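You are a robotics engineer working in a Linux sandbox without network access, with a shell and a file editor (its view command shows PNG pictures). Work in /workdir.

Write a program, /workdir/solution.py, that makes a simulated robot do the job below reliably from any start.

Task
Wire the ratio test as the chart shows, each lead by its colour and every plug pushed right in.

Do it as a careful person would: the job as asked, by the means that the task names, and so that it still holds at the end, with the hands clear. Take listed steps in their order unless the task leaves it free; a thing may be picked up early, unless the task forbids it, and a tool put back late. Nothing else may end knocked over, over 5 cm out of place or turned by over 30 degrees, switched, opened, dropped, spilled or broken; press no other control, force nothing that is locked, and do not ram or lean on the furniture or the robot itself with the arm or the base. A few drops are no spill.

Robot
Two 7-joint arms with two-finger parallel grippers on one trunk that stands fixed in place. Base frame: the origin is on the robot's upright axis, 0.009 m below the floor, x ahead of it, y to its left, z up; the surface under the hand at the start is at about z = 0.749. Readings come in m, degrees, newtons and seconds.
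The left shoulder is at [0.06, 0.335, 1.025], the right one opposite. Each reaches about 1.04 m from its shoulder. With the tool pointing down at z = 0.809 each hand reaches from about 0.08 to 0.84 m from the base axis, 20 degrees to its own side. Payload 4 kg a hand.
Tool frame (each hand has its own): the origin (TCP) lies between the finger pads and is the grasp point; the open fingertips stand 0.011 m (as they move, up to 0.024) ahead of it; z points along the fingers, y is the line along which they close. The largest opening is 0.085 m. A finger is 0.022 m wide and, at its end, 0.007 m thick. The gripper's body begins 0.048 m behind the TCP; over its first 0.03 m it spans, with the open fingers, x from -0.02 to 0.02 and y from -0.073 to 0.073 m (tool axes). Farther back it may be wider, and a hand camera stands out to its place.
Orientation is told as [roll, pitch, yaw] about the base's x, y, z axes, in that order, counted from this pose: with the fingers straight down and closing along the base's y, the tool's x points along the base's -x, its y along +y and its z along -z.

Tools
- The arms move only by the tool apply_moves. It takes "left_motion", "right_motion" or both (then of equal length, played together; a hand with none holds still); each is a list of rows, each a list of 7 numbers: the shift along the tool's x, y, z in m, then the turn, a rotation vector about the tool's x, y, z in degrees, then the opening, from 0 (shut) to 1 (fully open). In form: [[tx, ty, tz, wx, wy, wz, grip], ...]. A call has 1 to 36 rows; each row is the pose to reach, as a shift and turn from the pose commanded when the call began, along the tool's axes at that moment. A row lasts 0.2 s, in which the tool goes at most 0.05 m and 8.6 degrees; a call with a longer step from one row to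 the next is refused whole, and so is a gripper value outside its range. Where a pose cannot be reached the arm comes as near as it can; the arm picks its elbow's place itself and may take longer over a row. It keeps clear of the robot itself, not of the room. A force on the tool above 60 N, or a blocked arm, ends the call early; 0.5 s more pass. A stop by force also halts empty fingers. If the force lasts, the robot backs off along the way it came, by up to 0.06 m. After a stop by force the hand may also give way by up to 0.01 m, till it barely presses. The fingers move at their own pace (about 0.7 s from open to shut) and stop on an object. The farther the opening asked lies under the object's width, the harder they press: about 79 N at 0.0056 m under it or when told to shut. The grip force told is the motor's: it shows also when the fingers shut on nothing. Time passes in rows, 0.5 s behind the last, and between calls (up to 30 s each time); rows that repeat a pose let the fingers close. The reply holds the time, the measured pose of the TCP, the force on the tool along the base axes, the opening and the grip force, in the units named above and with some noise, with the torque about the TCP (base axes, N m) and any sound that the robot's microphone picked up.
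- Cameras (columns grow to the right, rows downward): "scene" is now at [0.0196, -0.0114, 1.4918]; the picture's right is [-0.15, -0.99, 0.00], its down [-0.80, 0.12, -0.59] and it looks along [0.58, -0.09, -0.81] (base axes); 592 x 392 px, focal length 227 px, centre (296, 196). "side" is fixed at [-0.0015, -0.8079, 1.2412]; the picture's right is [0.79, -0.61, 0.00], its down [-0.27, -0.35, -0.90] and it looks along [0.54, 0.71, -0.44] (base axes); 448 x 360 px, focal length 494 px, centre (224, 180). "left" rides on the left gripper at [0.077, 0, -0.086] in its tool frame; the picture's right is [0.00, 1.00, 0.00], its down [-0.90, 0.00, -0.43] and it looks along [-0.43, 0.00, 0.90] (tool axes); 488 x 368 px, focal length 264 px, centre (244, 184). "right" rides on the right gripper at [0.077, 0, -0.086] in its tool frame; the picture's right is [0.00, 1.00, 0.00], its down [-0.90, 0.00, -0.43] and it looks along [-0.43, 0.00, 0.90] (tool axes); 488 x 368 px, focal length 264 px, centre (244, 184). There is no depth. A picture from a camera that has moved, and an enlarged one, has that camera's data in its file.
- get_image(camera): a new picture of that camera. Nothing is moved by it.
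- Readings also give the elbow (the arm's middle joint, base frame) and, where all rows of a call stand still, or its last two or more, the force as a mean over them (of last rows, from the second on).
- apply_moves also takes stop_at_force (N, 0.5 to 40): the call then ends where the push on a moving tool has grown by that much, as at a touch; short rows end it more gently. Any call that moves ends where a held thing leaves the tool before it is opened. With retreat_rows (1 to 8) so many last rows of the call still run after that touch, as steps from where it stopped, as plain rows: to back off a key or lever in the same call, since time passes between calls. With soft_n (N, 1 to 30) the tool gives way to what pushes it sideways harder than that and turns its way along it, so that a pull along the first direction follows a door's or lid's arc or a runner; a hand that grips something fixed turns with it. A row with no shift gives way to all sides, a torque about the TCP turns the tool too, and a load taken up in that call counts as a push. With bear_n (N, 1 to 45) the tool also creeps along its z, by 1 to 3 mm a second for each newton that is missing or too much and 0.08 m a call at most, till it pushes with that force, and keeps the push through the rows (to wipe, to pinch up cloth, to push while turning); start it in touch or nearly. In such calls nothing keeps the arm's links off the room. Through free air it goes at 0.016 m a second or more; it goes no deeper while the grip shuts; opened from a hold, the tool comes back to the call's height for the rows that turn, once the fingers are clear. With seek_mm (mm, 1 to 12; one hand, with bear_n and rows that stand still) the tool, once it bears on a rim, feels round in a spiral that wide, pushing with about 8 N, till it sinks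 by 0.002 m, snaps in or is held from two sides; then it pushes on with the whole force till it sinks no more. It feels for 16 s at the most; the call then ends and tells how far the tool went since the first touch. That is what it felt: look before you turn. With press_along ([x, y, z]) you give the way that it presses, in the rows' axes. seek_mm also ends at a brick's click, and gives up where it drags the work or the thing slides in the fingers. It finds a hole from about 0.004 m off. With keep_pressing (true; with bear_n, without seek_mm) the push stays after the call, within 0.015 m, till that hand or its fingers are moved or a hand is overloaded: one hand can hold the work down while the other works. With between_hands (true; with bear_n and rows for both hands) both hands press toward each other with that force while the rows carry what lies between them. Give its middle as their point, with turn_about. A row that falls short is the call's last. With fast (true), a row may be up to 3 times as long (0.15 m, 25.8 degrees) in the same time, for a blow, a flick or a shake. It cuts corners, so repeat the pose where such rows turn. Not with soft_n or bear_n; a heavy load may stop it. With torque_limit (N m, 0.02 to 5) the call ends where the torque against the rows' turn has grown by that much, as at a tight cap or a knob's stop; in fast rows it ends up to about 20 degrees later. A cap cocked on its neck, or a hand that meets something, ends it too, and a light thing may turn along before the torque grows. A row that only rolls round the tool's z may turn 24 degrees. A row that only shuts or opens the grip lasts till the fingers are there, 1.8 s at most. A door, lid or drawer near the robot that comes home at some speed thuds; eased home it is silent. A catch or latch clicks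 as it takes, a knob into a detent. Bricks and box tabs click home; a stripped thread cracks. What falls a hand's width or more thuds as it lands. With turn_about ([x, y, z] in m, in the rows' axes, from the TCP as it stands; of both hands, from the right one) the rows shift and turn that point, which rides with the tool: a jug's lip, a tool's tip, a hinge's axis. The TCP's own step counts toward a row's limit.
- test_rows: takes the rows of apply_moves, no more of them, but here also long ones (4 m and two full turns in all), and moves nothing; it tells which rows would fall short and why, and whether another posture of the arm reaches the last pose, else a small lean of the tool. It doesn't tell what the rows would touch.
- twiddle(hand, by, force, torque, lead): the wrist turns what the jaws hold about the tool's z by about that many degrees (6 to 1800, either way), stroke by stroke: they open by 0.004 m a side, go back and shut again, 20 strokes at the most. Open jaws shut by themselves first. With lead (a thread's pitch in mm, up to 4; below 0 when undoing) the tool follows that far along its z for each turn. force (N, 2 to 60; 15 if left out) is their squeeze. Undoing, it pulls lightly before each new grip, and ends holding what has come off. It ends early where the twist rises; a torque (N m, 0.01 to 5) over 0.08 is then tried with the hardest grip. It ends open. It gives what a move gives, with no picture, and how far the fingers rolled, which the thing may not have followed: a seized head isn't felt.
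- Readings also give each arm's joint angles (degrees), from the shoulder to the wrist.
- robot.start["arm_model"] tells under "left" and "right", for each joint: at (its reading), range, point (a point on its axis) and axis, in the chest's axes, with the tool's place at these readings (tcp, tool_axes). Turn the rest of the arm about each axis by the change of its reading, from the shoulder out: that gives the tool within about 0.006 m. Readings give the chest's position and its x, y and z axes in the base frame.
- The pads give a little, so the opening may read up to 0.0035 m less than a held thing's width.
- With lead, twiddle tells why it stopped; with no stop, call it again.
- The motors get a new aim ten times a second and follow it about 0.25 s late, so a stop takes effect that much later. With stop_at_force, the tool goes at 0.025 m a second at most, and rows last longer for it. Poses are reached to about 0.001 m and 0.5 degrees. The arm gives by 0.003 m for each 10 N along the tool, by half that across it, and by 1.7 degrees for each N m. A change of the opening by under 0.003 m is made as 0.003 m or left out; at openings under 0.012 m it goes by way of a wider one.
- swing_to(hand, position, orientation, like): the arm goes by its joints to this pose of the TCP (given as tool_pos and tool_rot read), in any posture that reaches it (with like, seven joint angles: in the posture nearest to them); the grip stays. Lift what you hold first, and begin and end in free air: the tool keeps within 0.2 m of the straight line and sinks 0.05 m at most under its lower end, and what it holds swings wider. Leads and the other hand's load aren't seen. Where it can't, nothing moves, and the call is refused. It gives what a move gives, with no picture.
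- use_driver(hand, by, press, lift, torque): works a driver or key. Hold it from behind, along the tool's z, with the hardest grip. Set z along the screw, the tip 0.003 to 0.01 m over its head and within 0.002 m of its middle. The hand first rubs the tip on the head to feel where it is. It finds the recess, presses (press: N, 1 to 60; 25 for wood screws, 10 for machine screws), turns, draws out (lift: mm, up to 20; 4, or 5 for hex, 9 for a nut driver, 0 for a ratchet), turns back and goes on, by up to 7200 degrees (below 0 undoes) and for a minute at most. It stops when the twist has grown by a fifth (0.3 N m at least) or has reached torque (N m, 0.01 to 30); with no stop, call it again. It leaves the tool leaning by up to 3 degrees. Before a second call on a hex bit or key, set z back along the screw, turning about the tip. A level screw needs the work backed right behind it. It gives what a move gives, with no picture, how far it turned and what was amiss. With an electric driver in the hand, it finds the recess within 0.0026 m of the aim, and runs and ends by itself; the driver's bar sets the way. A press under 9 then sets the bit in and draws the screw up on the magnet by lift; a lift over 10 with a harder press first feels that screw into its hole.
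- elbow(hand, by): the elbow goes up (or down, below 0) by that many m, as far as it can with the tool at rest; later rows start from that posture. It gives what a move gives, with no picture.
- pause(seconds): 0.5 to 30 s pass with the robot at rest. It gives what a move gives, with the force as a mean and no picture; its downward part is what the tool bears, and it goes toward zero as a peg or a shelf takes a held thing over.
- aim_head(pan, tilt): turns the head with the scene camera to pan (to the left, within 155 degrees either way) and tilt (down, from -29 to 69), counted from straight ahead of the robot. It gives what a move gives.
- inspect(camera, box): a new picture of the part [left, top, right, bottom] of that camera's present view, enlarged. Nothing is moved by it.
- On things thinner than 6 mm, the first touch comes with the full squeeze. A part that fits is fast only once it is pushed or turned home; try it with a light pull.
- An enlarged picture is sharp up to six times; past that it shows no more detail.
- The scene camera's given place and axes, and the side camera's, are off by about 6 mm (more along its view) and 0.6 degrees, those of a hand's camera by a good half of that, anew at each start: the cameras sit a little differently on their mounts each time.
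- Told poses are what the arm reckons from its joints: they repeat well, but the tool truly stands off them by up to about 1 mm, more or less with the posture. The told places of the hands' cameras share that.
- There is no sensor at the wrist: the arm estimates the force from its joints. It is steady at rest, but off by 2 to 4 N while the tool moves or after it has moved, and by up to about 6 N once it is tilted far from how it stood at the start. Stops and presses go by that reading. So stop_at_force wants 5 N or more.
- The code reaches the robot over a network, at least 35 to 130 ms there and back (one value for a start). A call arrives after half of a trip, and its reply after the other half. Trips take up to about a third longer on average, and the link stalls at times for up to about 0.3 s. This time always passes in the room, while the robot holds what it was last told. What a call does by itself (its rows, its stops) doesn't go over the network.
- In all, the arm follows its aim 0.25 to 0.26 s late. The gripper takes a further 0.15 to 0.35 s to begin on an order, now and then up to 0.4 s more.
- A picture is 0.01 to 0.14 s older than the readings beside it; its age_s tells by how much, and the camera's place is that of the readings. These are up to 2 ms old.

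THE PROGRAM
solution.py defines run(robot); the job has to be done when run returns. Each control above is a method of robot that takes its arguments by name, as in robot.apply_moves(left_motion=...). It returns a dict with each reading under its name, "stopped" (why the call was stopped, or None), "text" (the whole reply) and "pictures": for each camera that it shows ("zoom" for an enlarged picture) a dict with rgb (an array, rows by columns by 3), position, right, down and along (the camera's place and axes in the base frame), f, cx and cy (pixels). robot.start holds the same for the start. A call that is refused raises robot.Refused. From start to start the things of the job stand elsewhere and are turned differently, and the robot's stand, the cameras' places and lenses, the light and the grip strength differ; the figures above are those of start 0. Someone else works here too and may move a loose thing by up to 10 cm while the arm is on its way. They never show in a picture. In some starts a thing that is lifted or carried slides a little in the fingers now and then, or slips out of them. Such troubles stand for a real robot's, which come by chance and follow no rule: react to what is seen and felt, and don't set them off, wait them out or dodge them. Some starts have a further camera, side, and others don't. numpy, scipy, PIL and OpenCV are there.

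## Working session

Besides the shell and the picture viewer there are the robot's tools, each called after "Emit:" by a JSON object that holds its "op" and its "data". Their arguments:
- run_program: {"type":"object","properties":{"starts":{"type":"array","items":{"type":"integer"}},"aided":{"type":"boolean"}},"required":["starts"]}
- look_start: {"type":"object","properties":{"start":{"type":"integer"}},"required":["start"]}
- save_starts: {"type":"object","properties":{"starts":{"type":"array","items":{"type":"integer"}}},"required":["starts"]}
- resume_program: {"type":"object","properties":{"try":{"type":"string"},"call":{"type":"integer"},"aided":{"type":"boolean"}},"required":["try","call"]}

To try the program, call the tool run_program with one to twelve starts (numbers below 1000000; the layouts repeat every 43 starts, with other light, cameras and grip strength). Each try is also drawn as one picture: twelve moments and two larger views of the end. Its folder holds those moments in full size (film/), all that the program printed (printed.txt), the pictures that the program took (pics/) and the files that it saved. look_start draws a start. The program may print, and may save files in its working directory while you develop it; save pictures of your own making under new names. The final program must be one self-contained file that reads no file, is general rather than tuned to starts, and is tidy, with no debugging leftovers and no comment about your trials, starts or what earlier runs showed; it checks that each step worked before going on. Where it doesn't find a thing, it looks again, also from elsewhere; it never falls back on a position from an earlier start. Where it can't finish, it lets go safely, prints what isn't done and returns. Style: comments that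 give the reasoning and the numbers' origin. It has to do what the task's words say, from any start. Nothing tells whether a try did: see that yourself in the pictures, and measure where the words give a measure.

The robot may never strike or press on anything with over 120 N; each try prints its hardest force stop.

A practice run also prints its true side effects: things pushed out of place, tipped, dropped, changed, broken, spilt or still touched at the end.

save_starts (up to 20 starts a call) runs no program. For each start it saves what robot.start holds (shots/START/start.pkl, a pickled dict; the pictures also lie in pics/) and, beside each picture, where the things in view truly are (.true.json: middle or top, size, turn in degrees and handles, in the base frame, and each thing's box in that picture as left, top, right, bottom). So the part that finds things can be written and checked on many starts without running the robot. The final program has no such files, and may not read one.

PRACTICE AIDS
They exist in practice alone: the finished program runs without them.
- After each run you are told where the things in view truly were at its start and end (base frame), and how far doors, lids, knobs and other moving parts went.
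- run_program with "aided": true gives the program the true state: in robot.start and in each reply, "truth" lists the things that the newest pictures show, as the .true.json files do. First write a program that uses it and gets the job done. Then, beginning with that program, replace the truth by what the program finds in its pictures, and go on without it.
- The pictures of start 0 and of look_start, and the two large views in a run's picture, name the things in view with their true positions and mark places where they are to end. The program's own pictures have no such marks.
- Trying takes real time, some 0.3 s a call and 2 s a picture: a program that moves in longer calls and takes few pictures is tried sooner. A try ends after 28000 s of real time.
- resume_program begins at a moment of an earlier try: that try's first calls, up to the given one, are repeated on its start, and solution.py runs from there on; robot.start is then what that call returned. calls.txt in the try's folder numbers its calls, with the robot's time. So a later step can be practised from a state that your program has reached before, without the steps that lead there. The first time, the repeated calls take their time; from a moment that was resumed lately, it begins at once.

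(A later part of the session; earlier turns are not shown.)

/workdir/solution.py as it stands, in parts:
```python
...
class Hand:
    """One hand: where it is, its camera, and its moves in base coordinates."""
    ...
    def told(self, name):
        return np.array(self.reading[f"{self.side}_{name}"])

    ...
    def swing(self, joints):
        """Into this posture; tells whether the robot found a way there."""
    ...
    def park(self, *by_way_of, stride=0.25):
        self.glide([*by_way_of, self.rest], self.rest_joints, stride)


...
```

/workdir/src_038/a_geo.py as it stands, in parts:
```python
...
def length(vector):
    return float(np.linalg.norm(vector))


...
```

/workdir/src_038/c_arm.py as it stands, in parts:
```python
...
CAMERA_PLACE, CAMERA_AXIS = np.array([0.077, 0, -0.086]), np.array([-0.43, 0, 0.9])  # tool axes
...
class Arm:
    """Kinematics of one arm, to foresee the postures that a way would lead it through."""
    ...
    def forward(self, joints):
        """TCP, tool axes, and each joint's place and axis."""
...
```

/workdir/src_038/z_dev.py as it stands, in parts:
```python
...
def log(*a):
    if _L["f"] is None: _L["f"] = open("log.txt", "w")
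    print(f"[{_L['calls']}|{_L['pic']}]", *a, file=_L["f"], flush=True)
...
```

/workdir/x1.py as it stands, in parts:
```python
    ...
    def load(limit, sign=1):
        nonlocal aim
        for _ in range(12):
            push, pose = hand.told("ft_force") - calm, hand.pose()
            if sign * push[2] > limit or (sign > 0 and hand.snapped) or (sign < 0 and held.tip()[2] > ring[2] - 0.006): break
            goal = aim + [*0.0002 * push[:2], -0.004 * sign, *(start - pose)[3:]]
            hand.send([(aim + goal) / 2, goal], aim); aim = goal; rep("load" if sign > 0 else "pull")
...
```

```bash
cd /workdir && sed -n 1,380p src/f_job.py
```

```text
from e_grip import *  #DEV

WIRING = {RED: (0, 2), BLACK: (1, 3), YELLOW: (4, 8), BLUE: (7, 9), WHITE: (5, 6)}
TETHER = 0.27  # how far from a seated plug the shortest lead's other plug can lie, with slack
CAREFUL = 0.075  # the longest swing with a lead in the hand: a box that it drags stays near its place
# Tries at a socket, in degrees from straight back: which way it is swept first, and where the pin feels the panel.
SWEEPS = ((None, 0), (0, 180), (-90, 180), (90, 180), (180, 0), (30, 180), (150, 30), (-150, -30))
STEPS = 50     # five for each plug; one or two are usual


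class Step(NamedTuple):
    """Something that could be done next with `piece`. The `action` is to "plug" it into socket
    `number`, to "hoist" its whole lead free before that, to "pull" its lead away from the place
    `stuck`, to "rake" it away from a box, or to "fetch" it down from one."""
    cost: float
    action: str
    piece: Piece
    grip: Grip = None
    number: int = None
    stuck: np.ndarray = None


class Plan(NamedTuple):
    """How a step is done: by which hand, beginning in which posture, and with which pose and
    posture over the socket. A hand that doesn't get there lays the plug down for the other."""
    cost: float
    step: Step
    hand: Hand
    start: np.ndarray
    over: np.ndarray = None
    posture: np.ndarray = None


class Entry(NamedTuple):
    """A way to push a plug into a socket: the hand, its pose and posture over the socket, its
    turn from head-on, and the sockets whose plugs would be in its way."""
    hand: Hand
    over: np.ndarray
    posture: np.ndarray
    strain: float
    turn: float
    blockers: set


class Job:
    def __init__(self, robot):
        self.robot = robot
        self.hands = [Hand(robot, "left"), Hand(robot, "right")]
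        self.bench = Bench(robot, self.hands)
        self.entries = {}  # a socket's place: all ways into it
        self.sure = {}  # socket number: whether the plug in it was seen to be right in
        self.tried = []  # pieces that were gone for without a plug going home
        self.pressed = []  # sockets that were gone back to

    def free_sockets(self, colour):
        return [number for number in WIRING[colour] if number not in self.bench.seated]

    def anchors(self, colour):
        return [self.bench.socket(number) for number in WIRING[colour] if number in self.bench.seated]

    def half_wired(self):
        """The leads that have one plug in, in the order in which they were begun."""
        return [colour for colour in self.bench.seated.values() if self.free_sockets(colour)]

    # ---- what to do next

    def doubt(self, piece):
        """What speaks against going for this piece: that it hardly looks like one (plugs score
        over 0.6, other things less), or that it was gone for in vain."""
        near = 0.015 if piece.is_plug else 0.035
        again = sum(other.colour == piece.colour and length(other.place - piece.place) < near for other in self.tried)
        return 50 * short(0.6, piece.score) + 5 * again

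    def grip_for(self, piece):
        return best_grip(piece, self.bench.map, self.bench.sheet, self.bench, 0.005, self.in_reach)

    def lies_on_top(self, plugs):
        """Whether the cord shows unbroken from one plug to the other. Colours bleed across the
        black cord, so a crossing with it tells nothing and counts as a break."""
        colour, labels = plugs[0].colour, self.bench.map
        black = ndimage.binary_dilation(ndimage.binary_opening(labels == BLACK, np.ones((2, 2))), iterations=5)
        parts = ndimage.label((labels == colour) & (~black | (colour == BLACK)), np.ones((3, 3)))[0]
        cells = [self.bench.sheet.cells(plug.place).round().astype(int) for plug in plugs]
        one, other = (set(parts[row - 4:row + 5, column - 4:column + 5].ravel()) for row, column in cells)
        return bool(one & other - {0})

    def steps_for(self, colour):
        """What could be done next for this lead."""
        bench, free = self.bench, self.free_sockets(colour)
        plugs = find_plugs(bench.map, bench.sheet, colour, bench.top)
        log(COLOURS[colour], [(p.place[:2].round(3).tolist(), round(p.heading), round(p.score, 2)) for p in plugs[:3]])  #LOG
        plugs = sorted(sorted(plugs, key=self.doubt)[:len(free)], key=lambda plug: -plug.place @ level(bench.heading + 90))
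        grips = [self.grip_for(plug) for plug in plugs]
        sound = [grip is not None and self.doubt(plug) < 9 for plug, grip in zip(plugs, grips)]
        steps = []
        for (k, plug), (j, number) in itertools.product(enumerate(plugs), enumerate(free)):
            if grips[k] is None:
                continue
            # A lead that is twisted round another one would end up linked with it, and a dragged
            # plug lands under others. So unless the lead lies on top and its other plug can stay
            # where it is, the first plug is lifted till all of the lead hangs free.
            hoist = len(free) == 2 and not (
                len(plugs) == 2 and sound[1 - k] and self.lies_on_top(plugs) and not self.half_wired()
                and length((bench.socket(number) - plugs[1 - k].place)[:2])
                < max(TETHER, length(plugs[0].place - plugs[1].place) - 0.11))
            steps.append(Step(grips[k].cost + self.doubt(plug) + 7 * hoist + (j != k) + 50 * self.shuts_out(number),
                              "hoist" if hoist else "plug", plug, grips[k], number))
        if not any(sound):
            steps += self.pulls_for(colour, plugs)
            for end in bench.hanging_ends(colour):
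                grip = fetch_for(end, bench, self.in_reach)
                if grip is not None:
                    steps.append(Step(10 + self.doubt(end) + grip.cost, "fetch", end, grip, stuck=end.place))
        delay = self.delay(colour)
        return [step._replace(cost=step.cost + delay) for step in steps]

    def pulls_for(self, colour, plugs):
        """Where no plug of a lead can be seen or taken, one is pulled out by the cord, or raked out."""
        bench, anchors = self.bench, self.anchors(colour)
        # Only what lies before the sockets: cords that show farther back arch high over the boxes.
        # And the bench's edge itself may look like a cord.
        before = (bench.sheet.points() - bench.middle) @ level(bench.heading) < 0.03
        cords = find_cords(bench.map, bench.sheet, colour, before & (distances(bench.top, bench.sheet) > 0.008))
        plugs = [plug for plug in plugs if plug.score > 0.5]
        if not cords + plugs:
            return []
        start = (anchors or [np.mean([piece.place for piece in cords + plugs], axis=0)])[0]
        stuck = max(plugs or cords, key=lambda end: length(end.place - start)).place
        steps = []
        for piece in cords + plugs:
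            # Near its seated plug a cord is still on its way down.
            cost = (self.doubt(piece) + 20 * abs(length(piece.place - stuck) - 0.04)
                    + sum(150 * short(0.12, length(piece.place - anchor)) for anchor in anchors))
            grip, rake = None if piece.is_plug else self.grip_for(piece), rake_for(piece, bench, self.in_reach)
            if grip is not None:
                steps.append(Step(5 + cost + grip.cost, "pull", piece, grip, stuck=stuck))
            if rake is not None:
                steps.append(Step(7 + cost + rake.cost, "rake", piece, rake))
        return steps

    def covered(self, colour):
        """How often this lead passes under loose ones, which it would lift: its cord shows in
        that many more parts than it has together with them."""
        labels = self.bench.map
        own = labels == colour
        others = np.isin(labels, [other for other in WIRING if other != colour and self.free_sockets(other)])
        joined = ndimage.binary_dilation(own, iterations=2, mask=~others)
        apart, together = ((np.bincount(ndimage.label(mask)[0][own], minlength=1) > 100).sum()
                           for mask in (joined, joined | others))
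        return max(0, apart - together)

    def delay(self, colour):
        """What speaks for leaving this lead till later."""
        failures = sum(piece.colour == colour for piece in self.tried)
        # A half-wired lead lies in every other one's way. But from under one that was begun later,
        # or under a loose one, it would end up linked with that.
        if self.anchors(colour):
            under = colour != self.half_wired()[-1] or (colour != BLACK and self.covered(colour))
            return 2 * failures + (14 if under else -22)
        # A lead that spans free sockets may sag onto them, and the wider its span, the lower it hangs.
        spanned = range(WIRING[colour][0] + 1, WIRING[colour][1])
        return 0.7 * failures + 1.1 * len(spanned) ** 2 * any(number not in self.bench.seated for number in spanned)

    # ---- ways of the hand

    def raised(self, pose, height):
        return np.r_[pose[:2], self.bench.z + height, pose[3:]]

    def look_pose(self, pose):
        """Where the hand's camera looks straight down on what this pose would grip;
        for fingers that point at a box's wall, 8 cm short of it."""
        if pose[4] > 0:
            return shifted(pose, -0.08 * tool_frame(pose)[1][:, 2])
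        look = self.raised(pose_at(pose[:3] - 0.025 * level(pose[3]), pose[3], 10), 0.09)
        obstacles = self.bench.obstacles()
        while gripper_gap(look, obstacles) < 0.008:
            look = shifted(look, 0.01 * UP)
        return look

    def ways_to_take(self, hand, pose):
        """The postures in which this hand can look, grip in this pose and lift."""
        return hand.arm.postures([self.look_pose(pose), pose, self.raised(pose, 0.05)])

    def in_reach(self, pose, hands=None):
        return any(any(self.ways_to_take(hand, pose)) for hand in hands or self.hands)

    def all_ways_in(self, number):
        bench = self.bench
        for turn in range(-72, 73, 8):
            home = pose_at(bench.socket(number) + SHOULDER * UP, bench.box_of(number).heading + turn, 90 + PICK_TILT)
            over, wide = shifted(home, 0.066 * UP), home + [0, 0, 0, 4 * np.sign(turn), 0, 0]
            blockers = {other for other in range(len(SOCKETS)) if turn and gripper_gap(wide, bench.plug_shell(other)) < 0.002}
            if turn == 0 or gripper_gap(wide, np.vstack([box.shell() for box in bench.instruments])) > 0.002:
                for hand in self.hands:
                    for strain, posture, _ in hand.arm.postures([over, home], 1.0):
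                        yield Entry(hand, over, posture, strain, turn, blockers)

    def ways_in(self, number):
        """The ways that are left into this socket; the awkward ones only if there is no other."""
        place = tuple(self.bench.socket(number))
        if place not in self.entries:
            self.entries[place] = list(self.all_ways_in(number))
        ways = [way for way in self.entries[place] if way.blockers.isdisjoint(self.bench.seated)]
        return [way for way in ways if way.strain < EASY] or ways

    def shuts_out(self, number):
        """Whether a plug in this socket would block every way into another one."""
        others = (self.ways_in(other) for other in range(len(SOCKETS)) if other not in (number, *self.bench.seated))
        return any(ways and all(number in way.blockers for way in ways) for ways in others)

    def takers(self, number):
        """The hands that could put a plug into this socket."""
        ways = [] if number is None else self.ways_in(number)
        return [hand for hand in self.hands if any(way.hand is hand for way in ways)] or self.hands

    def in_front(self, pose):
        """The nearest place from which the hand can go sideways without running into the leads
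        that are in: at this height their loops stand out 8 cm at most before the sockets."""
        ahead = level(self.bench.heading)
        lane = min(box.origin @ ahead for box in self.bench.instruments) - 0.11
        return self.raised(shifted(pose, -short(pose[:3] @ ahead, lane) * ahead), 0.16)

    def plans_for(self, step):
        """Head-on is the best way into a socket: the neighbours' cords are farthest then."""
        plugging, laying = [], []
        for hand in self.hands:
            ways = [] if step.number is None else [way for way in self.ways_in(step.number) if way.hand is hand]
            for strain, start, end in self.ways_to_take(hand, step.grip.pose):
                cost = step.cost + strain ** 2 + 0.1 * length(start - hand.rest_joints)
                laying.append(Plan(cost + 3, step, hand, start))
                plugging += [Plan(cost + way.strain ** 2 + abs(way.turn) / 50 + 0.2 * length(way.posture - end),
                                  step, hand, start, way.over, way.posture) for way in ways]
        return plugging or laying

    def next_plan(self):
        """The best thing to do next, or None."""
        plans = []
        steps = [step for colour in WIRING if self.free_sockets(colour) for step in self.steps_for(colour)]
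        for step in sorted(steps, key=lambda step: step.cost)[:6]:
            plans += self.plans_for(step)
        plan = min(plans, key=lambda plan: plan.cost, default=None)
        if plan: step = plan.step; log("  plan", COLOURS[step.piece.colour], step.number, {"hoist": "H", "rake": "R", "fetch": "F"}.get(step.action, "") + plan.hand.side[0], round(step.cost, 1), step.grip.pose[[0, 1]].round(2), step.grip.pose[3:].round(), plan.over is not None and round(plan.over[3]))  #LOG
        return plan

    # ---- taking and laying down

    def approach(self, plan):
        """Brings the hand down to where it looks at the piece, from above the leads' arches."""
        look = self.look_pose(plan.step.grip.pose)
        plan.hand.glide([self.raised(look, 0.24), look], plan.start)
        return look

    def pick(self, plan):
        """Looks at the piece from close by, feels down beside it and shuts the fingers on it.
        Returns it as found and the grip."""
        bench, hand, piece, pose = self.bench, plan.hand, plan.step.piece, plan.step.grip.pose
        look = self.approach(plan)
        hand.opening = opening_for(piece)
        hand.go(look)
        sheet = Sheet(piece.place, pose[3], 0.14, 0.14, 0.0005)
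        labels = bench.labels([hand.camera.take()], sheet)
        labels[bench.sheet.sample(bench.top, sheet.points()) < 0.5] = UNSEEN
        dump("near", labels)  #LOG
        close = np.linalg.norm(sheet.points() - piece.place, axis=-1) < 0.03
        found = (find_plugs if piece.is_plug else find_cords)(labels, sheet, piece.colour, close)
        # What hangs in the air shows in another place from here than from the head.
        astray = distances(bench.map != piece.colour, bench.sheet)
        found = [other._replace(aloft=bench.sheet.sample(astray, [other.place])[0] > 0.004)
                 for other in found if length(other.place - piece.place) < 0.03]
        if not found:
            raise Trouble("it isn't where it seemed to lie")

        def unwound(goal):
            return np.r_[goal[:3], look[3] + wrap(goal[3] - look[3]), goal[4:]]

        def in_reach(goal):
            return abs(wrap(goal[3] - look[3])) < 90 and hand.arm.strain(hand.joints(), [look, unwound(goal)])[0] < 1.1
        options = [(other, best_grip(other, labels, sheet, bench, 0.001, in_reach)) for other in found]
        options = [(grip.cost + 3 * other.aloft + 50 * short(0.6, other.score) + 100 * length(other.place - piece.place),
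                    other, grip) for other, grip in options if grip is not None]
        if not options:
            raise Trouble("there is no room for the fingers")
        _, seen, grip = min(options, key=lambda option: option[0])
        log("   near", ((seen.place - piece.place)[:2] * 1e3).round(), round(wrap(seen.heading - piece.heading)), round(seen.score, 2), grip and (grip.pose[4:], grip.slide, round(float(grip.cost), 1)))  #LOG
        if seen.aloft: log("   NOTE aloft")  #LOG
        hand.opening = opening_for(seen)
        down = shifted(unwound(grip.pose), (bench.z - fingertips(grip.pose, hand.opening)[:, 2].min()) * UP)
        back = -tool_frame(down)[1][:, 2] * [1, 1, 0] * (down[5] != 0)
        hand.go(shifted(down, 0.06 * UP + 0.02 * back), shifted(down, 0.035 * UP), step=0.015)
        hand.creep(shifted(down, 0.018 * UP))
        hand.go(shifted(down, 0.017 * UP))
        if not hand.feel(0.033, 8, step=0.003):
            raise Trouble("the fingers didn't find the mat")
        log("   touch", round((hand.pose()[2] - down[2]) * 1e3, 1))  #LOG
        # Bearing down a little, the fingers follow the mat, or slip off a cord, as they shut.
        width = hand.fingers(0.0, sink=0.002)
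        log("   touch", round((hand.pose()[2] - down[2]) * 1e3, 1), width)  #LOG
        if width < (THIN if piece.is_plug else EMPTY):
            raise Trouble("the fingers shut on nothing")
        return seen, grip._replace(pose=hand.pose())

    def rake(self, plan):
        """Sets the shut fingers down behind the piece and draws them 9 cm away from the box. They
        may come to stand on the piece, so they feel down again once they have rolled off it."""
        hand, pose = plan.hand, plan.step.grip.pose
        way = level(heading_of(-tool_frame(pose)[1][:, 2]))
        self.approach(plan)
        hand.fingers(0.0)
        hand.go(shifted(pose, 0.07 * UP + 0.04 * way), step=0.015)
        hand.creep(shifted(pose, 0.02 * UP))
        for distance in (0.012, 0.078):
            if not hand.feel(0.033, 6, step=0.003) or hand.pose()[2] > pose[2] + 0.014:
                raise Trouble("the fingers didn't find the mat")
            log("   NOTE rake", round((hand.pose()[2] - pose[2]) * 1e3, 1))  #LOG
            hand.go(shifted(hand.pose(), distance * way), step=0.005, stop_at_force=10)
        hand.go(shifted(hand.pose(), 0.03 * UP - 0.008 * way), step=0.01)

    def fetch(self, plan):
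        """Takes a lead's end that hangs down a box and lays it on the mat."""
        hand, pose = plan.hand, plan.step.grip.pose
        before = self.approach(plan)
        hand.fingers(FETCH_OPENING)
        hand.send(list(between([before, pose], 0.004, 8)), stop_at_force=7)
        spy("comb", hand)  #LOG
        if hand.fingers(0.0) < EMPTY:
            raise Trouble("the fingers shut on nothing")
        hand.creep(0.75 * pose + 0.25 * before)
        self.lay_down(plan, plan.step.piece, pose)

    def cramped(self, places):
        """What speaks against a plug lying at these places: the bench's edge or a box near by."""
        bench = self.bench
        edge = bench.sheet.sample(distances(bench.top, bench.sheet), places)
        boxes = np.linalg.norm((places[:, None] - bench.obstacles())[..., :2], axis=-1).min(axis=1)
        return (30 * short(0.035, edge) + 4 * short(0.06, edge) + 30 * short(0.06, boxes) + 4 * short(0.09, boxes)
                + 30 * short(0.05, (bench.middle - places) @ level(bench.heading)))

    def overstretch(self, piece, places, reach):
        """How far these places lie beyond what the piece's lead allows, if it is plugged in."""
        return sum((short(np.linalg.norm((places - anchor)[:, :2], axis=1), max(reach, length((piece.place - anchor)[:2])))
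                    for anchor in self.anchors(piece.colour)), np.zeros(len(places)))

    def pulls(self, piece, pose, stuck):
        """Poses to carry the piece to, the best first, so that its lead's `stuck` end trails
        at least 8 cm and into the open."""
        places = Sheet(piece.place, 0, 0.4, 0.4, 0.01).points().reshape(-1, 3)
        cord = length(piece.place - stuck) + 0.01
        trail = short(np.linalg.norm(places - stuck, axis=1), cord)
        lands = stuck + (places - stuck) * (trail / (trail + cord))[:, None]
        costs = (np.linalg.norm(places - piece.place, axis=1) + 0.3 * self.cramped(lands) + 8 * short(0.08, trail)
                 + 0.5 * self.cramped(places) + 5 * self.overstretch(piece, places, TETHER - cord))
        return [shifted(pose, places[k] - piece.place) for k in np.argsort(costs)[:120:3]]

    def room(self, own):
        """For each cell of the bench's map, how far the bare mat reaches round it, the cells `own` aside."""
        return distances(heights_of(np.where(own, MAT, self.bench.map), self.bench.sheet) == 0, self.bench.sheet)

    def awkward(self, places, number):
        """How far these places lie outside the easy reach of the hands that serve this socket:
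        with the fingers down, that is 0.34 to 0.58 m from the shoulder."""
        spans = [np.linalg.norm((places - hand.arm.points[0])[:, :2], axis=1) for hand in self.takers(number)]
        return np.min([short(span, 0.58) + short(0.34, span) for span in spans], axis=0)

    def clear_places(self, plug, pose, number):
        """Poses in which to let go of the plug, the best first: with bare mat round it, and
        where a hand can take it again the right way for this socket."""
        bench, sheet, obstacles = self.bench, self.bench.sheet, self.bench.obstacles()
        room = self.room((bench.map == plug.colour) & (np.linalg.norm(sheet.points() - plug.place, axis=-1) < 0.1))
        places = Sheet(plug.place, 0, 0.4, 0.7, 0.015).points().reshape(-1, 3)
        shifts = places - plug.place
        moves = np.linalg.norm(shifts, axis=1)
        base = (moves + 2 * short(0.02, moves) + self.cramped(places) + 30 * self.overstretch(plug, places, TETHER)
                + 8 * self.awkward(places, number) + 12 * short(0.026, sheet.sample(room, places))
                + short(0, shifts @ level(plug.heading)))  # a cord that is pushed springs back
        options = []
        for turn in range(-90, 91, 30):
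            pin = level(plug.heading + turn)
            camera = np.linalg.norm((places[:, None] - 0.1 * pin - obstacles)[..., :2], axis=-1).min(axis=1)
            costs = (base + 6 * short(0.012, sheet.sample(room, places + TIP * pin))
                     + 6 * short(0.065, camera) + abs(turn) / 250)  # so does one that is turned
```

```bash
cd /workdir && sed -n 381,713p src/f_job.py
```

```text
            options += [(costs[k], k, turn) for k in np.argsort(costs)[:20 if turn else 80:2]]
        for _, k, turn in sorted(options):
            if self.in_reach(pose_at(places[k], plug.heading + turn + 180, PICK_TILT), self.takers(number)):
                yield pose + [*shifts[k], turn, 0, 0]

    def hoist(self, plan, pose):
        """The way that lifts a lead till it hangs free (the leads hang 0.33 to 0.43 m from the
        hand), and lets it down on top of the others: steeply till its free plug has landed to one
        side of the socket, then aslant, so that the cord is laid out. The cord's arch will draw
        that plug a few centimetres toward the socket."""
        bench, number, colour = self.bench, plan.step.number, plan.step.piece.colour
        socket, ahead = bench.socket(number), level(bench.heading)
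        places = np.array([socket + reach * level(bench.heading + 180 + side * turn)
                           for reach in (0.23, TETHER) for side in (1, -1) for turn in (30, 40, 50, 60)])
        span = np.linalg.norm((places - plan.hand.arm.points[0])[:, :2], axis=1)
        costs = (self.cramped(places) + self.cramped(0.8 * places + 0.2 * socket) + 20 * short(span, 0.78)
                 + 4 * self.awkward(places, sum(WIRING[colour]) - number)
                 + 6 * short(0.04, bench.sheet.sample(self.room(bench.map == colour), places)))
        landing, front = pose_at(places[costs.argmin()], 0, 0), self.in_front(plan.over)
        middle = pose_at(bench.middle - 0.17 * ahead, 0, 0)
        log("   NOTE hoist", landing[:2].round(2))  #LOG
        return [self.raised((pose + 2 * middle) / 3, 0.52),
                *(self.raised(landing + part * (front - landing), height)
                  for part, height in ((-0.15, 0.44), (0.1, 0.31), (0.85, 0.11)))]

    def lay_down(self, plan, piece, pose):
        """Carries the piece to a better place, or as far as its lead lets it, and lets go there."""
        hand, stuck = plan.hand, plan.step.stuck
        height = max(0.04, hand.pose()[2] - self.bench.z)
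        start = self.raised(hand.pose(), height)
        places = self.clear_places(piece, pose, plan.step.number) if stuck is None else self.pulls(piece, pose, stuck)
        place = next((p for p in places if hand.arm.strain(hand.joints(), [start, p])[0] < 0.9), pose)
        log("   NOTE lay", (place - pose)[[0, 1, 3]].round(2))  #LOG
        hand.go(start, step=0.015)
        try:
            hand.go(self.raised(place, height), self.raised(place, 0.03), step=0.01, stop_at_force=9)
        except Trouble:
            log("   NOTE taut")  #LOG
            hand.go(0.85 * hand.pose() + 0.15 * start)
        hand.feel(hand.pose()[2] - self.bench.z, 5, step=0.004)
        hand.fingers(0.024)

    # ---- plugging in

    def sight_socket(self, held, number, heading, touch=None):
        """From 2 cm up, where one close picture shows both the pin and the socket under it.
        Returns the socket's place, or None, and whether the pin shows."""
        hand, socket = held.hand, self.bench.socket(number)
        hand.creep(held.upright(socket + 0.02 * UP + 0.004 * level(heading), heading))
        picture = hand.camera.zoom(held.tip() - 0.004 * hand.frame()[1][:, 0], 5.5)
        shows = held.measure(picture, touch)
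        ring = find_ring(picture, socket, self.bench.scale, SOCKET_IS_RED[number])
        if ring is not None: mark(picture, [picture.project(ring)]); log("   ring off", ((ring - socket) * 1e3).round(1))  #LOG
        if ring is None or not shows: log("   NOTE", "-ring" * (ring is None) + "-pin" * (not shows))  #LOG
        return ring, shows

    def touch_panel(self, held, place, heading):
        """Sets the pin's tip down on the panel there, and lifts it again."""
        hand = held.hand
        hand.creep(held.upright(place + 0.009 * UP, heading))
        if not hand.feel(0.024, 5):
            raise Trouble("the pin didn't find the panel")
        log("   NOTE at", round((held.tip()[2] - place[2]) * 1e3, 1))  #LOG
        touch = (*hand.frame(), place[2])
        hand.go(shifted(hand.pose(), 0.008 * UP))
        return touch

    def sweep(self, held, number, heading, way):
        """Draws the pin low over the socket, `way` degrees from straight back, to push a cord
        off it: from and to as far as the arm and the plugs that are in allow."""
        hand, socket, obstacles = held.hand, self.bench.socket(number), self.bench.obstacles()

        def end(turn):
            # Toward the back the panel is flat for 3 cm; toward the front there is free air.
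            for reach in np.linspace(0.09 if abs(wrap(turn)) > 100 else 0.028, 0, 7):
                place = socket + reach * level(self.bench.box_of(number).heading + turn)
                pose = held.upright(place + 0.002 * UP, heading)
                if gripper_gap(pose, obstacles) > 0.001 and hand.arm.strain(hand.joints(), [hand.pose(), pose])[0] < 0.95:
                    break
            return pose
        first, last = end(way + 180), end(way)
        log("   NOTE sweep", way)  #LOG
        hand.go(shifted(hand.pose(), 0.03 * UP), shifted(first, 0.045 * UP), shifted(first, 0.015 * UP), step=0.015)
        hand.send(list(between([hand.pose(), first, last], 0.005, 8)), stop_at_force=6)
        hand.go(shifted(hand.pose(), 0.035 * UP), step=0.01)

    def start_pin(self, held, ring, heading, tries):
        """Brings the pin into the socket's mouth. Returns the force reading in free air just over
        it, or None if the pin stood on something instead. The mouth takes a pin that is 1.5 mm
        off, and between the pads the tip can only be off along the fingers."""
        hand = held.hand
        for offset in (0, 0.0025, -0.0025, 0.005, -0.005)[:tries]:
            over = ring + 0.003 * UP + offset * level(heading)
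            for _ in range(4):
                if length(held.tip() - over) > 0.002 or length((held.tip() - over)[:2]) > 0.0004:
                    hand.go(held.upright(over, heading), step=0.005)
            calm = hand.told("ft_force")
            hand.feel(0.016, 7, step=0.0015)
            log("   sunk", round((ring[2] - held.tip()[2]) * 1e3, 1))  #LOG
            if ring[2] - held.tip()[2] > 0.0025:
                return calm
            hand.go(shifted(hand.pose(), 0.004 * UP))
        return None

    def stays_home(self, hand, mouth):
        """Lets go of the plug in this socket and looks whether it is right in; the gap is told to
        0.3 mm. A cord that is pinched under its body lifts it as soon as the fingers open."""
        hand.fingers(0.02)
        gap = gap_under(hand.camera.zoom(mouth + SHOULDER * UP, 3.5), mouth, self.bench.scale)
        log("SPY open", *mouth.round(5)); log("   NOTE gap", round(gap * 1e3, 1))  #LOG
        return gap < 0.00075

    def unplug(self, hand, mouth):
        """Twists a plug out, slowly, so that the twist takes most of the friction; tells whether
        it came. A box lifts from 12 N on, so the hand rises no more while it pulls with over 5 N.
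        A plug that holds is pushed back."""
        calm, start = hand.told("ft_force"), hand.pose()
        hand.take_plug()
        for _ in range(20):
            rise = 0.0002 * ((calm - hand.told("ft_force"))[2] < 5)
            hand.send([hand.pose() + [0, 0, rise * k, 7 * np.sin(k * np.pi / 3), 0, 0] for k in range(1, 13)])
            if hand.pose()[2] - start[2] > TIP - SHOULDER:
                log("   NOTE twist out", _)  #LOG
                return True
        log("   NOTE twist holds")  #LOG
        hand.press(calm, mouth)
        return False

    def push_home(self, held, ring, heading, calm):
        """Pushes the started plug in till it snaps; tells whether it did and stays there. If not,
        it stands in the socket by itself, and is taken deeper between the pads for a harder push."""
        hand = held.hand
        hand.press(calm, ring)
        log("   home", round((ring[2] - held.tip()[2]) * 1e3, 1), hand.snapped)  #LOG
        if hand.snapped and self.stays_home(hand, ring):
            return True
        hand.fingers(0.02)
        hand.creep(pose_at(ring + 0.005 * level(heading) + 0.024 * UP, heading, 90 + PICK_TILT))
        held.state = np.array([0.0, -0.005, 0.0])
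        hand.take_plug()
        hand.bear(calm, ring)
        log("   home", round((ring[2] - held.tip()[2]) * 1e3, 1), hand.snapped)  #LOG
        return self.stays_home(hand, ring) and hand.snapped

    def plug_in(self, held, number, heading, sweeps=SWEEPS):
        """The camera tells the tip's line of sight but hardly how far along it the tip is, so
        the tip first touches the panel beside the socket's disc. After that, one picture gives
        the step from tip to socket, whatever the camera's errors. Whatever goes wrong here is
        most likely a cord in the way, so the socket is swept between tries. Tells whether the
        plug is surely home; else it sticks, or has risen for the fourth time."""
        pushes = 0
        for way, side in sweeps:
            if way is not None:
                self.sweep(held, number, heading, way)
            first, showed = self.sight_socket(held, number, heading)
            if first is not None and not showed:
                held.assume_tipped()
            touch = self.touch_panel(held, self.bench.socket(number) + 0.012 * level(heading + side), heading)
            ring, shows = self.sight_socket(held, number, heading, touch)
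            ring = first if ring is None else ring
            if ring is not None:
                calm = self.start_pin(held, ring, heading, 3 if shows else 5)
                if calm is not None:
                    home, pushes = self.push_home(held, ring, heading, calm), pushes + 1
                    if home or pushes == 4:
                        return home
                    if not self.unplug(held.hand, ring):
                        return self.stays_home(held.hand, ring)
        raise Trouble("the plug doesn't go into its socket")

    def ways_back(self, number):
        """Ways to take hold of the plug in this socket again: (cost, hand, the poses by which
        it comes down before the plug and goes in, its posture at the first)."""
        bench, obstacles = self.bench, self.bench.obstacles(but=number)
        for turn, tilt in itertools.product(range(-36, 37, 12), (58, 75)):
            heading = bench.box_of(number).heading + turn
            pose = pose_at(bench.socket(number) + 0.002 * level(heading) + 0.021 * UP, heading, tilt)
            back = shifted(pose, -0.025 * tool_frame(pose)[1][:, 2])
            way = [shifted(back, 0.04 * UP), back, pose]
            if gripper_gap(pose, obstacles, 0.02) > 0.002:
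                for hand in self.hands:
                    for strain, posture, _ in hand.arm.postures(way, 1.0):
                        yield 2 * strain ** 2 + abs(turn) / 50 + (75 - tilt) / 200, hand, way, posture

    def reseat(self, number, hand, way, posture):
        """Looks from close by at a plug that seems to have risen. If it has, it is taken out,
        the socket is swept, and it is plugged in anew."""
        bench, front, socket = self.bench, self.in_front(way[0]), self.bench.socket(number)
        hand.fingers(0.02)
        hand.glide([self.raised(front, 0.28), front, way[0]], posture, 0.13)
        if self.stays_home(hand, socket):
            del bench.portraits[number]
            return
        hand.send(list(between([hand.pose(), *way[1:]], 0.004, 8)), stop_at_force=7)
        if length((hand.pose() - way[-1])[:3]) > 0.004:
            raise Trouble("the fingers don't get round the plug")
        del bench.portraits[number]
        _, _, z, heading, tilt, _ = hand.pose()
        if not self.unplug(hand, socket):
            self.sure[number] = self.stays_home(hand, socket)
            return
        colour = bench.seated.pop(number)
        held = Held(hand, bench.scale, z - socket[2] - SHOULDER * bench.scale, -0.002, 90 + PICK_TILT - tilt)
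        try:
            self.sure[number] = self.plug_in(held, number, heading, SWEEPS[1:])
            bench.seated[number] = colour
        except Trouble:  # It is laid down before the boxes, to be taken up like any other.
            hand.go(self.raised(hand.pose(), 0.24), self.raised(front, 0.24),
                    self.raised(pose_at(front[:3], heading, 30), 0.06), step=0.015, stop_at_force=7)
            hand.feel(0.06, 5, step=0.004)

    def withdraw(self, hand):
        """Lets go and goes to rest: from a socket first back and to the front, then up."""
        if hand.opening == 0:
            hand.fingers(0.02)
        pose = hand.pose()
        if pose[4] > 45:
            back = shifted(pose, -0.02 * tool_frame(pose)[1][:, 2])
            hand.send(list(between([pose, back, shifted(back, 0.04 * UP)], 0.01, 8)))
            hand.park(self.in_front(back), self.raised(self.in_front(back), 0.28), stride=0.13)
        else:
            hand.send(list(between([pose, shifted(pose, 0.06 * UP)], 0.02, 8)))
            hand.park(self.raised(pose, 0.26), stride=0.13)

    def carry_out(self, plan):
        bench, hand, step = self.bench, plan.hand, plan.step
        self.tried.append(step.piece)
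        if step.action == "rake":
            return self.rake(plan)
        if step.action == "fetch":
            return self.fetch(plan)
        piece, grip = self.pick(plan)
        depth = bite(grip.pose, piece, bench.z)
        # A wider grip than the plug's has caught something else as well.
        if plan.over is None or depth < FIRM or abs(grip.pose[4] - PICK_TILT) > 5 or hand.width() > 0.0138:
            self.lay_down(plan, piece, grip.pose)
            return
        lifted, high, front = self.raised(grip.pose, 0.05), self.in_front(grip.pose), self.in_front(plan.over)
        hand.go(lifted, step=0.02)
        posture = hand.joints()
        try:
            hand.glide([high, *(self.hoist(plan, high) if step.action == "hoist" else []), front, plan.over], plan.posture, CAREFUL)
            held = Held(hand, bench.scale, -grip.slide, 0.0085 - depth)
            self.sure[step.number] = self.plug_in(held, step.number, plan.over[3])
        except (Trouble, self.robot.Refused):
            import sys; log("   NOTE", sys.exc_info()[1])  #LOG
            if hand.opening == 0 and hand.width() > EMPTY:
                if length((hand.pose() - lifted)[:3]) > 0.02:
                    now = self.raised(hand.pose(), 0.16)
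                    hand.glide([now, self.in_front(now), high, lifted], posture, CAREFUL)
                self.lay_down(plan, piece, grip.pose)
            return
        bench.seated[step.number] = piece.colour
        self.tried = [other for other in self.tried if other.colour != piece.colour]

    def clear_off(self, hand):
        """Brings the hand to rest; where something stops it on its way, from there again."""
        for _ in range(4):
            try:
                return self.withdraw(hand)
            except (Trouble, self.robot.Refused):
                import sys; log("TROUBLE withdraw", sys.exc_info()[1])  #LOG
                hand.fingers(0.03)  # a cord may be caught between them
        raise Trouble(f"the {hand.side} hand doesn't get clear")

    def find_instruments(self):
        """Surveys the bench; if the sockets aren't all seen or were moved meanwhile, again,
        with the head turned another way."""
        for aim in (None, (0, 54), (15, 48), (-15, 60)):
            try:
                for hand in self.hands:
                    hand.park()
                if aim:
                    self.bench.aim(*aim)
                return self.bench.survey()
            except (Trouble, self.robot.Refused) as trouble:
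                log("TROUBLE survey", trouble)  #LOG
                reason = str(trouble)
        raise Trouble(reason)

    def attempt(self, hand, action, *arguments):
        """One step of one hand. Whether it works or not, the look after it shows what is left to do."""
        try:
            action(*arguments)
        except (Trouble, self.robot.Refused):
            import sys; log("TROUBLE", sys.exc_info()[1])  #LOG
            pass
        self.clear_off(hand)
        self.bench.look()

    def wire(self):
        """One step toward the next plug."""
        plan = self.next_plan()
        if plan is None:
            self.bench.look(by_hands=True)
            plan = self.next_plan()
        if plan is None:
            raise Trouble("no loose plug or cord is in sight and in reach")
        self.attempt(plan.hand, self.carry_out, plan)

    def make_sure(self):
        """Seats one plug again that has risen, each time by another way; tells whether there was one."""
        for number in self.bench.risen():
            ways = sorted(self.ways_back(number), key=lambda way: way[0])[self.pressed.count(number):3]
            if ways:
                _, hand, way, posture = ways[0]
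                log("  plan", COLOURS[self.bench.seated[number]], number, "P" + hand.side[0], round(ways[0][0], 1), way[-1][3:5].round())  #LOG
                self.pressed.append(number)
                self.attempt(hand, self.reseat, number, hand, way, posture)
                return True
        return False

    def work(self):
        self.find_instruments()
        self.bench.look()
        for _ in range(STEPS):
            if len(self.bench.seated) < len(SOCKETS):
                self.wire()
            elif not self.make_sure():
                print("steps", _, "again", self.pressed)  #LOG
                return
        raise Trouble("too many steps went wrong")


def run(robot):
    job = Job(robot)
    try:
        job.work()
    except (Trouble, robot.Refused) as trouble:
        missing = [f"{COLOURS[colour]} in {SOCKETS[number]}" for colour in WIRING for number in job.free_sockets(colour)]
        print(f"Stopped: {trouble}. Not plugged in: {', '.join(missing) or 'nothing'}.")
    for number in {*job.bench.risen(), *(number for number in job.bench.seated if not job.sure[number])}:
        print(f"The plug in {SOCKETS[number]} may not be right in.")
```

```bash
cd /workdir && ls runs/037_start63 && cat src/z_dev.py | head -30 && python3 - <<'E'
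import glob,re,numpy as np,pickle
ok=[];bad=[]
for f in sorted(glob.glob('runs/03*/log.txt')+glob.glob('runs/03*/*/log.txt')):
    for l in open(f):
        if 'swing' in l[:20]:
            a=re.findall(r'\[([^\]]*)\]',l)
            ok.append([float(x) for x in a[1].split()])
        elif ' why' in l[:20]:
            print(f[5:16],l.strip()[-70:])
ok=np.array(ok);print(len(ok))
for lo in range(120,146,3):
    m=(ok[:,3]>=lo)&(ok[:,3]<lo+3);print(lo,m.sum())
print(ok[ok[:,3]>134][::6][:20].astype(int))
E
```

```text
calls.txt
d025_map.png
d026_near.png
d036_map.png
d037_near.png
d041_map.png
d042_near.png
d052_map.png
d053_near.png
d063_map.png
d064_near.png
d068_map.png
d069_near.png
d079_map.png
d080_near.png
d090_map.png
d091_near.png
d095_map.png
d096_near.png
d100_map.png
d104_map.png
d105_near.png
d109_map.png
d110_near.png
d114_map.png
d115_near.png
d119_map.png
d123_map.png
d124_near.png
d134_map.png
d135_near.png
d145_map.png
d146_near.png
d150_map.png
d151_near.png
d161_map.png
d162_near.png
d172_map.png
d173_near.png
d177_map.png
d178_near.png
d188_map.png
film
film.png
log.txt
pics
pics.pkl
printed.txt
solution.py


import pickle, traceback
np.set_printoptions(suppress=True, linewidth=200)
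_L = {"n": 0, "pic": 0, "f": None, "calls": 0}
PAL = np.uint8([[255,0,0],[0,0,0],[255,220,0],[0,80,255],[255,255,255],[90,150,90],[128,0,128]])
def log(*a):
    if _L["f"] is None: _L["f"] = open("log.txt", "w")
    print(f"[{_L['calls']}|{_L['pic']}]", *a, file=_L["f"], flush=True)
def dump(name, labels):
    cv2.imwrite(f"d{_L['pic']:03d}_{name}.png", PAL[labels][..., ::-1])
def mark(picture, pts):
    log("MARK", [(round(float(u), 1), round(float(v), 1)) for u, v in pts])
def spy(tag, job=None, mouth=None):
    if mouth is not None: job.camera.zoom(mouth + 0.018 * UP, 3.5); log("SPY", tag, *mouth.round(5))
    if tag == "comb": job.camera.take()
class _Tap:
    def __init__(s, r): s.r = r; s.start = r.start; s.Refused = r.Refused
    def __getattr__(s, k):
        f = getattr(s.r, k)
        def g(**kw):
            rep = f(**kw); _L["calls"] += 1
            if rep.get("pictures"):
                _L["pic"] += 1
                d = dict(list(rep["pictures"].values())[0], camera=kw["camera"], truth=rep.get("truth"), last={k: v for k, v in _L.get("last", {}).items() if k not in ("pictures", "truth", "text")})
                d["rgb"] = cv2.imencode(".jpg", d["rgb"], [cv2.IMWRITE_JPEG_QUALITY, 97, cv2.IMWRITE_JPEG_SAMPLING_FACTOR, cv2.IMWRITE_JPEG_SAMPLING_FACTOR_444])[1]
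                with open("pics.pkl", "ab") as o: pickle.dump(d, o)
            elif "time_s" in rep: _L["last"] = rep
            return rep
        return g
037_start51  moved [ -56.   60.  -78.  137. -102.   -6. -121.] [ 0.39 -0.12  0.91]
037_start51  moved [ -66.   61.  -82.  138. -110.  -12. -122.] [ 0.4  -0.18  0.91]
037_start51  moved [ -90.   59.  -83.  137. -114.  -13. -122.] [ 0.44 -0.35  0.91]
037_start51  moved [ -86.   86.  -74.  131. -137.   -1. -125.] [ 0.5  -0.32  0.91]
037_start63 ing moved [ -13.  -34.   15.  137. -101.  -15.   32.] [0.34 0.58 1.2 ]
037_start63 ing moved [  -7.  -36.    8.  137. -112.  -25.   31.] [0.35 0.54 1.19]
037_start63 ing moved [   0.  -33.    4.  137. -121.  -37.   28.] [0.35 0.51 1.14]
037_start63 ing moved [   6.  -25.    3.  136. -124.  -43.   25.] [0.35 0.49 1.1 ]
037_start63 ing moved [   8.  -20.    2.  136. -124.  -46.   23.] [0.36 0.48 1.07]
037_start63 ing moved [  14.   -9.    1.  136. -123.  -48.   20.] [0.37 0.46 1.02]
037_start63 ing moved [  20.    4.    0.  136. -121.  -49.   17.] [0.38 0.43 0.97]
037_start63 e; nothing moved [ 43.  10.   3. 137. -85.  -4. -18.] [0.39 0.07 0.92]
037_start63 ing moved [  47.   10.   -2.  137. -102.  -23.  -16.] [0.4  0.12 0.92]
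037_start63 ing moved [  48.   11.   -2.  137. -109.  -33.  -14.] [0.4  0.17 0.92]
037_start63 ing moved [  48.   13.   -1.  137. -112.  -42.  -13.] [0.4  0.23 0.92]
037_start63 ing moved [  47.   17.    0.  137. -112.  -48.  -11.] [0.4  0.28 0.92]
037_start63 ing moved [  45.   23.    2.  137. -109.  -53.  -10.] [0.41 0.32 0.92]
037_start63 e; nothing moved [ 47.  38.   4. 135. -89. -63.  -6.] [0.48 0.31 0.91]
037_start63 e; nothing moved [ 46.  48.   7. 134. -77. -70.  -3.] [0.53 0.31 0.91]
9375
120 15
123 18
126 21
129 17
132 8
135 11
138 9
141 6
144 6
[[  0   0   0 271  -7   9]
 [  0   0   0 318  62   4]
 [  0   0   0 313 -25  -8]
 [  0   0   1 325  -1  42]
 [  0   0   1 292 -13  13]
 [  0   0   0 307  75   0]
 [  0   0   1 328  17  10]
 [  0   0   0 331  74   0]
 [  0   0   1 282 -26  35]
 [  0   0   1 273 -36  51]
 [  0   0   0 319  18  30]
 [  0   0   1 335  -4  21]
 [  0   0   0 323   2  18]
 [  0   0   0 325  11  10]
 [  0   0   0 283   5   3]
 [  0   0   0 291   0   8]
 [  0   0   0 268  -9   9]
 [  0   0   0 303  41  12]
 [  0   0   0 342  11   2]
 [  0   0   0 366  46   6]]
```

```bash
cd /workdir && python3 - <<'E'
import glob,re,numpy as np,pickle
ok=[];bad=[]
for f in sorted(glob.glob('runs/03*/log.txt')):
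    for l in open(f):
        if 'swing' in l[:20]:
            a=re.findall(r'\[([^\]]*)\]',l)
            ok.append([float(x) for x in a[2].split()])
ok=np.array(ok);print(len(ok))
for lo in range(120,146,3):
    m=(ok[:,3]>=lo)&(ok[:,3]<lo+3);print(lo,m.sum(), np.histogram(ok[m,4],bins=np.arange(-180,181,30))[0])
E
grep -n "refused" runs/037_start63/log.txt | head -1; awk 'NR>=1' runs/037_start63/log.txt | grep -n -B6 -m1 "NOTE refused" | cut -c1-170
```

```text
9375
120 473 [  0   6   8   1  49 266 118  16   3   0   6   0]
123 490 [  0   6  12   4 102 262  74  22   6   2   0   0]
126 490 [  0   0   9  12 117 245  65  26   5   7   4   0]
129 471 [  0   0  18  21 135 194  54  39   5   4   1   0]
132 528 [  0   0  31  79 170 157  39  42   4   6   0   0]
135 1064 [  0  19 114 218 393 209  39  38  24   8   2   0]
138 44 [ 0  0  5 21  3  5  5  1  1  3  0  0]
141 0 [0 0 0 0 0 0 0 0 0 0 0 0]
144 0 [0 0 0 0 0 0 0 0 0 0 0 0]
336:[285|53]    NOTE refused
330-[280|53]   swing l [  0.37   0.24   1.25 337.94  72.18 -12.94] [  3 -43  12 129 -48  38  46] off 1.0 F [ 0.4 -0.6 -1. ] 0.0124  387.3
331-[281|53]   swing l [  0.36   0.3    1.24 348.49  73.1  -21.24] [ -4 -46  16 133 -50  37  43] off 1.0 F [ 0.7  0.4 -1.5] 0.0124  388.3
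332-[282|53]   swing l [  0.36   0.36   1.23 360.74  72.9  -30.2 ] [-11 -47  20 136 -52  35  40] off 2.0 F [0.2 0.2 1.5] 0.0124  389.6
333-[283|53]   swing l [  0.37   0.4    1.22 368.57  71.94 -34.6 ] [-15 -45  22 137 -53  33  38] off 1.0 F [-0.9  0.2  0.7] 0.0121  390.5
334-[284|53]   swing l [  0.37   0.47   1.21 382.07  69.82 -40.78] [-19 -41  24 137 -58  27  37] off 2.0 F [ 1.   0.4 -1. ] 0.0121  391.6
335-[285|53]   swing l [  0.37   0.55   1.21 401.42  65.78 -49.99] [-20 -36  25 138 -69  14  35] off 2.0 F [-1.2 -0.2 -0.7] 0.0121  392.9
336:[285|53]    NOTE refused
```

```bash
cd /workdir && cat > t35.py <<'E'
import glob,re,numpy as np,pickle,sys
sys.path.insert(0,'src')
from c_arm import *
s=pickle.load(open(glob.glob('shots/*/start.pkl')[0],'rb'))
arms={k[0]:Arm(s,k) for k in('left','right')}
ok=[];bad=[]
for f in sorted(glob.glob('runs/03*/log.txt')):
    side='l'
    for l in open(f):
        if 'swing' in l[:20]:
            side=l.split('swing ')[1][0]
            a=re.findall(r'\[([^\]]*)\]',l)
            ok.append((side,[float(x) for x in a[2].split()]))
        elif ' why' in l[:20]:
            a=re.findall(r'\[([^\]]*)\]',l)
            bad.append((side,[float(x) for x in a[-2].split()]))
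def feat(side,j):
    tcp,tool,p,ax=arms[side].forward(np.radians(j))
    cam=tcp+tool@CAMERA_PLACE
    up=np.linspace(p[1],p[3],12); fo=np.linspace(p[3],p[5],12)[:-3]
    d=lambda q,seg:np.linalg.norm(seg-q,axis=1).min()
    return [d(cam,up),d(cam,fo),d(tcp,up),d(p[5],up),length(p[5,:2]-p[0,:2]),length(cam[:2]-p[0,:2]),length(p[5,:2]),length(p[3,:2]),p[5,2], length(np.abs(p[5,:2])-np.abs(p[0,:2]))]
np.set_printoptions(suppress=True,linewidth=200,precision=3)
B=np.array([feat(*b) for b in bad]);print(np.c_[B,[b[0]=='l' for b in bad]])
O=np.array([feat(*b) for b in ok]);print(np.percentile(O,[0,0.1,1,10],axis=0))
J=np.array([o[1] for o in ok]); m=(J[:,3]>130)&(J[:,4]<-75); print(np.histogram(J[m,5],bins=np.arange(-120,121,20))[0])
E
python3 t35.py; grep -m1 " why" runs/037_start63/log.txt | cut -c1-400
```

```text
[[0.321 0.32  0.416 0.211 0.271 0.314 0.493 0.684 1.092 0.271 0.   ]
 [0.311 0.32  0.397 0.207 0.263 0.305 0.512 0.697 1.101 0.263 0.   ]
 [0.318 0.32  0.4   0.211 0.265 0.312 0.565 0.689 1.111 0.265 0.   ]
 [0.401 0.319 0.462 0.235 0.31  0.399 0.608 0.753 0.986 0.31  0.   ]
 [0.384 0.311 0.417 0.216 0.087 0.318 0.415 0.33  1.301 0.087 1.   ]
 [0.354 0.304 0.391 0.215 0.068 0.29  0.385 0.357 1.305 0.068 1.   ]
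 [0.313 0.294 0.353 0.215 0.078 0.269 0.37  0.375 1.302 0.078 1.   ]
 [0.298 0.287 0.34  0.219 0.117 0.271 0.373 0.372 1.294 0.117 1.   ]
 [0.291 0.284 0.334 0.219 0.139 0.272 0.374 0.365 1.282 0.139 1.   ]
 [0.288 0.281 0.333 0.219 0.186 0.282 0.375 0.351 1.251 0.186 1.   ]
 [0.288 0.28  0.337 0.219 0.232 0.295 0.373 0.337 1.204 0.232 1.   ]
 [0.362 0.317 0.429 0.215 0.245 0.362 0.299 0.307 1.175 0.245 1.   ]
 [0.328 0.305 0.408 0.215 0.244 0.33  0.264 0.302 1.176 0.244 1.   ]
 [0.305 0.296 0.385 0.215 0.247 0.308 0.26  0.298 1.171 0.247 1.   ]
 [0.287 0.287 0.367 0.215 0.252 0.293 0.265 0.292 1.162 0.252 1.   ]
 [0.283 0.28  0.359 0.215 0.261 0.291 0.275 0.285 1.145 0.261 1.   ]
 [0.286 0.274 0.363 0.215 0.272 0.3   0.294 0.282 1.116 0.272 1.   ]
 [0.334 0.261 0.423 0.223 0.298 0.379 0.3   0.281 1.044 0.298 1.   ]
 [0.347 0.251 0.445 0.227 0.303 0.422 0.317 0.302 0.992 0.303 1.   ]]
[[0.189 0.199 0.248 0.202 0.047 0.189 0.175 0.09  0.928 0.047]
 [0.205 0.233 0.273 0.208 0.058 0.209 0.178 0.162 0.966 0.058]
 [0.293 0.246 0.301 0.214 0.113 0.28  0.187 0.186 0.977 0.113]
 [0.37  0.28  0.348 0.221 0.234 0.368 0.272 0.247 1.103 0.234]]
[  0   0  65 115  66  35   8   0   0   0   0   0]
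[285|53]    why it found no way there; nothing moved [ -13.  -34.   15.  137. -101.  -15.   32.] [0.34 0.58 1.2 ]
```

```bash
cd /workdir && cat build.py && python3 build.py && cat >> solution.py <<'E'


def run(robot):
    h = Hand(robot, "left"); r = Hand(robot, "right"); h.park(); r.park()
    A = [[-4,-46,16,133,-50,37,43],[-19,-41,24,137,-58,27,37],[-20,-36,25,138,-69,14,35]]
    def back():
        return [h.swing(np.radians(a)) for a in A]
    for T in ([-13,-34,15,137,-101,-15,32],[-13,-34,15,131,-101,-15,32],[8,-20,2,136,-124,-46,23],[8,-20,2,130,-124,-46,23]):
        b = back(); j = h.told("joint angles")
        print(b, j, T, h.swing(np.radians(T)), h.told("joint angles"))
E
```

```text
import sys,glob,re
final='final' in sys.argv
out=''
for f in sorted(glob.glob('/workdir/src/[a-y]_*.py')):
    t=''.join(l for l in open(f) if '#DEV' not in l and not(final and '#LOG' in l))
    out+=t.strip('\n')+'\n\n\n'
out=out.rstrip('\n')+'\n'
if not final: out+=open('/workdir/src/z_dev.py').read()+'\n'+'\n'.join(a for a in sys.argv[1:])+'\n'
open('/workdir/solution.py','w').write(out); compile(out,'s','exec'); print(len(out.split('\n')),'lines')
2050 lines
```

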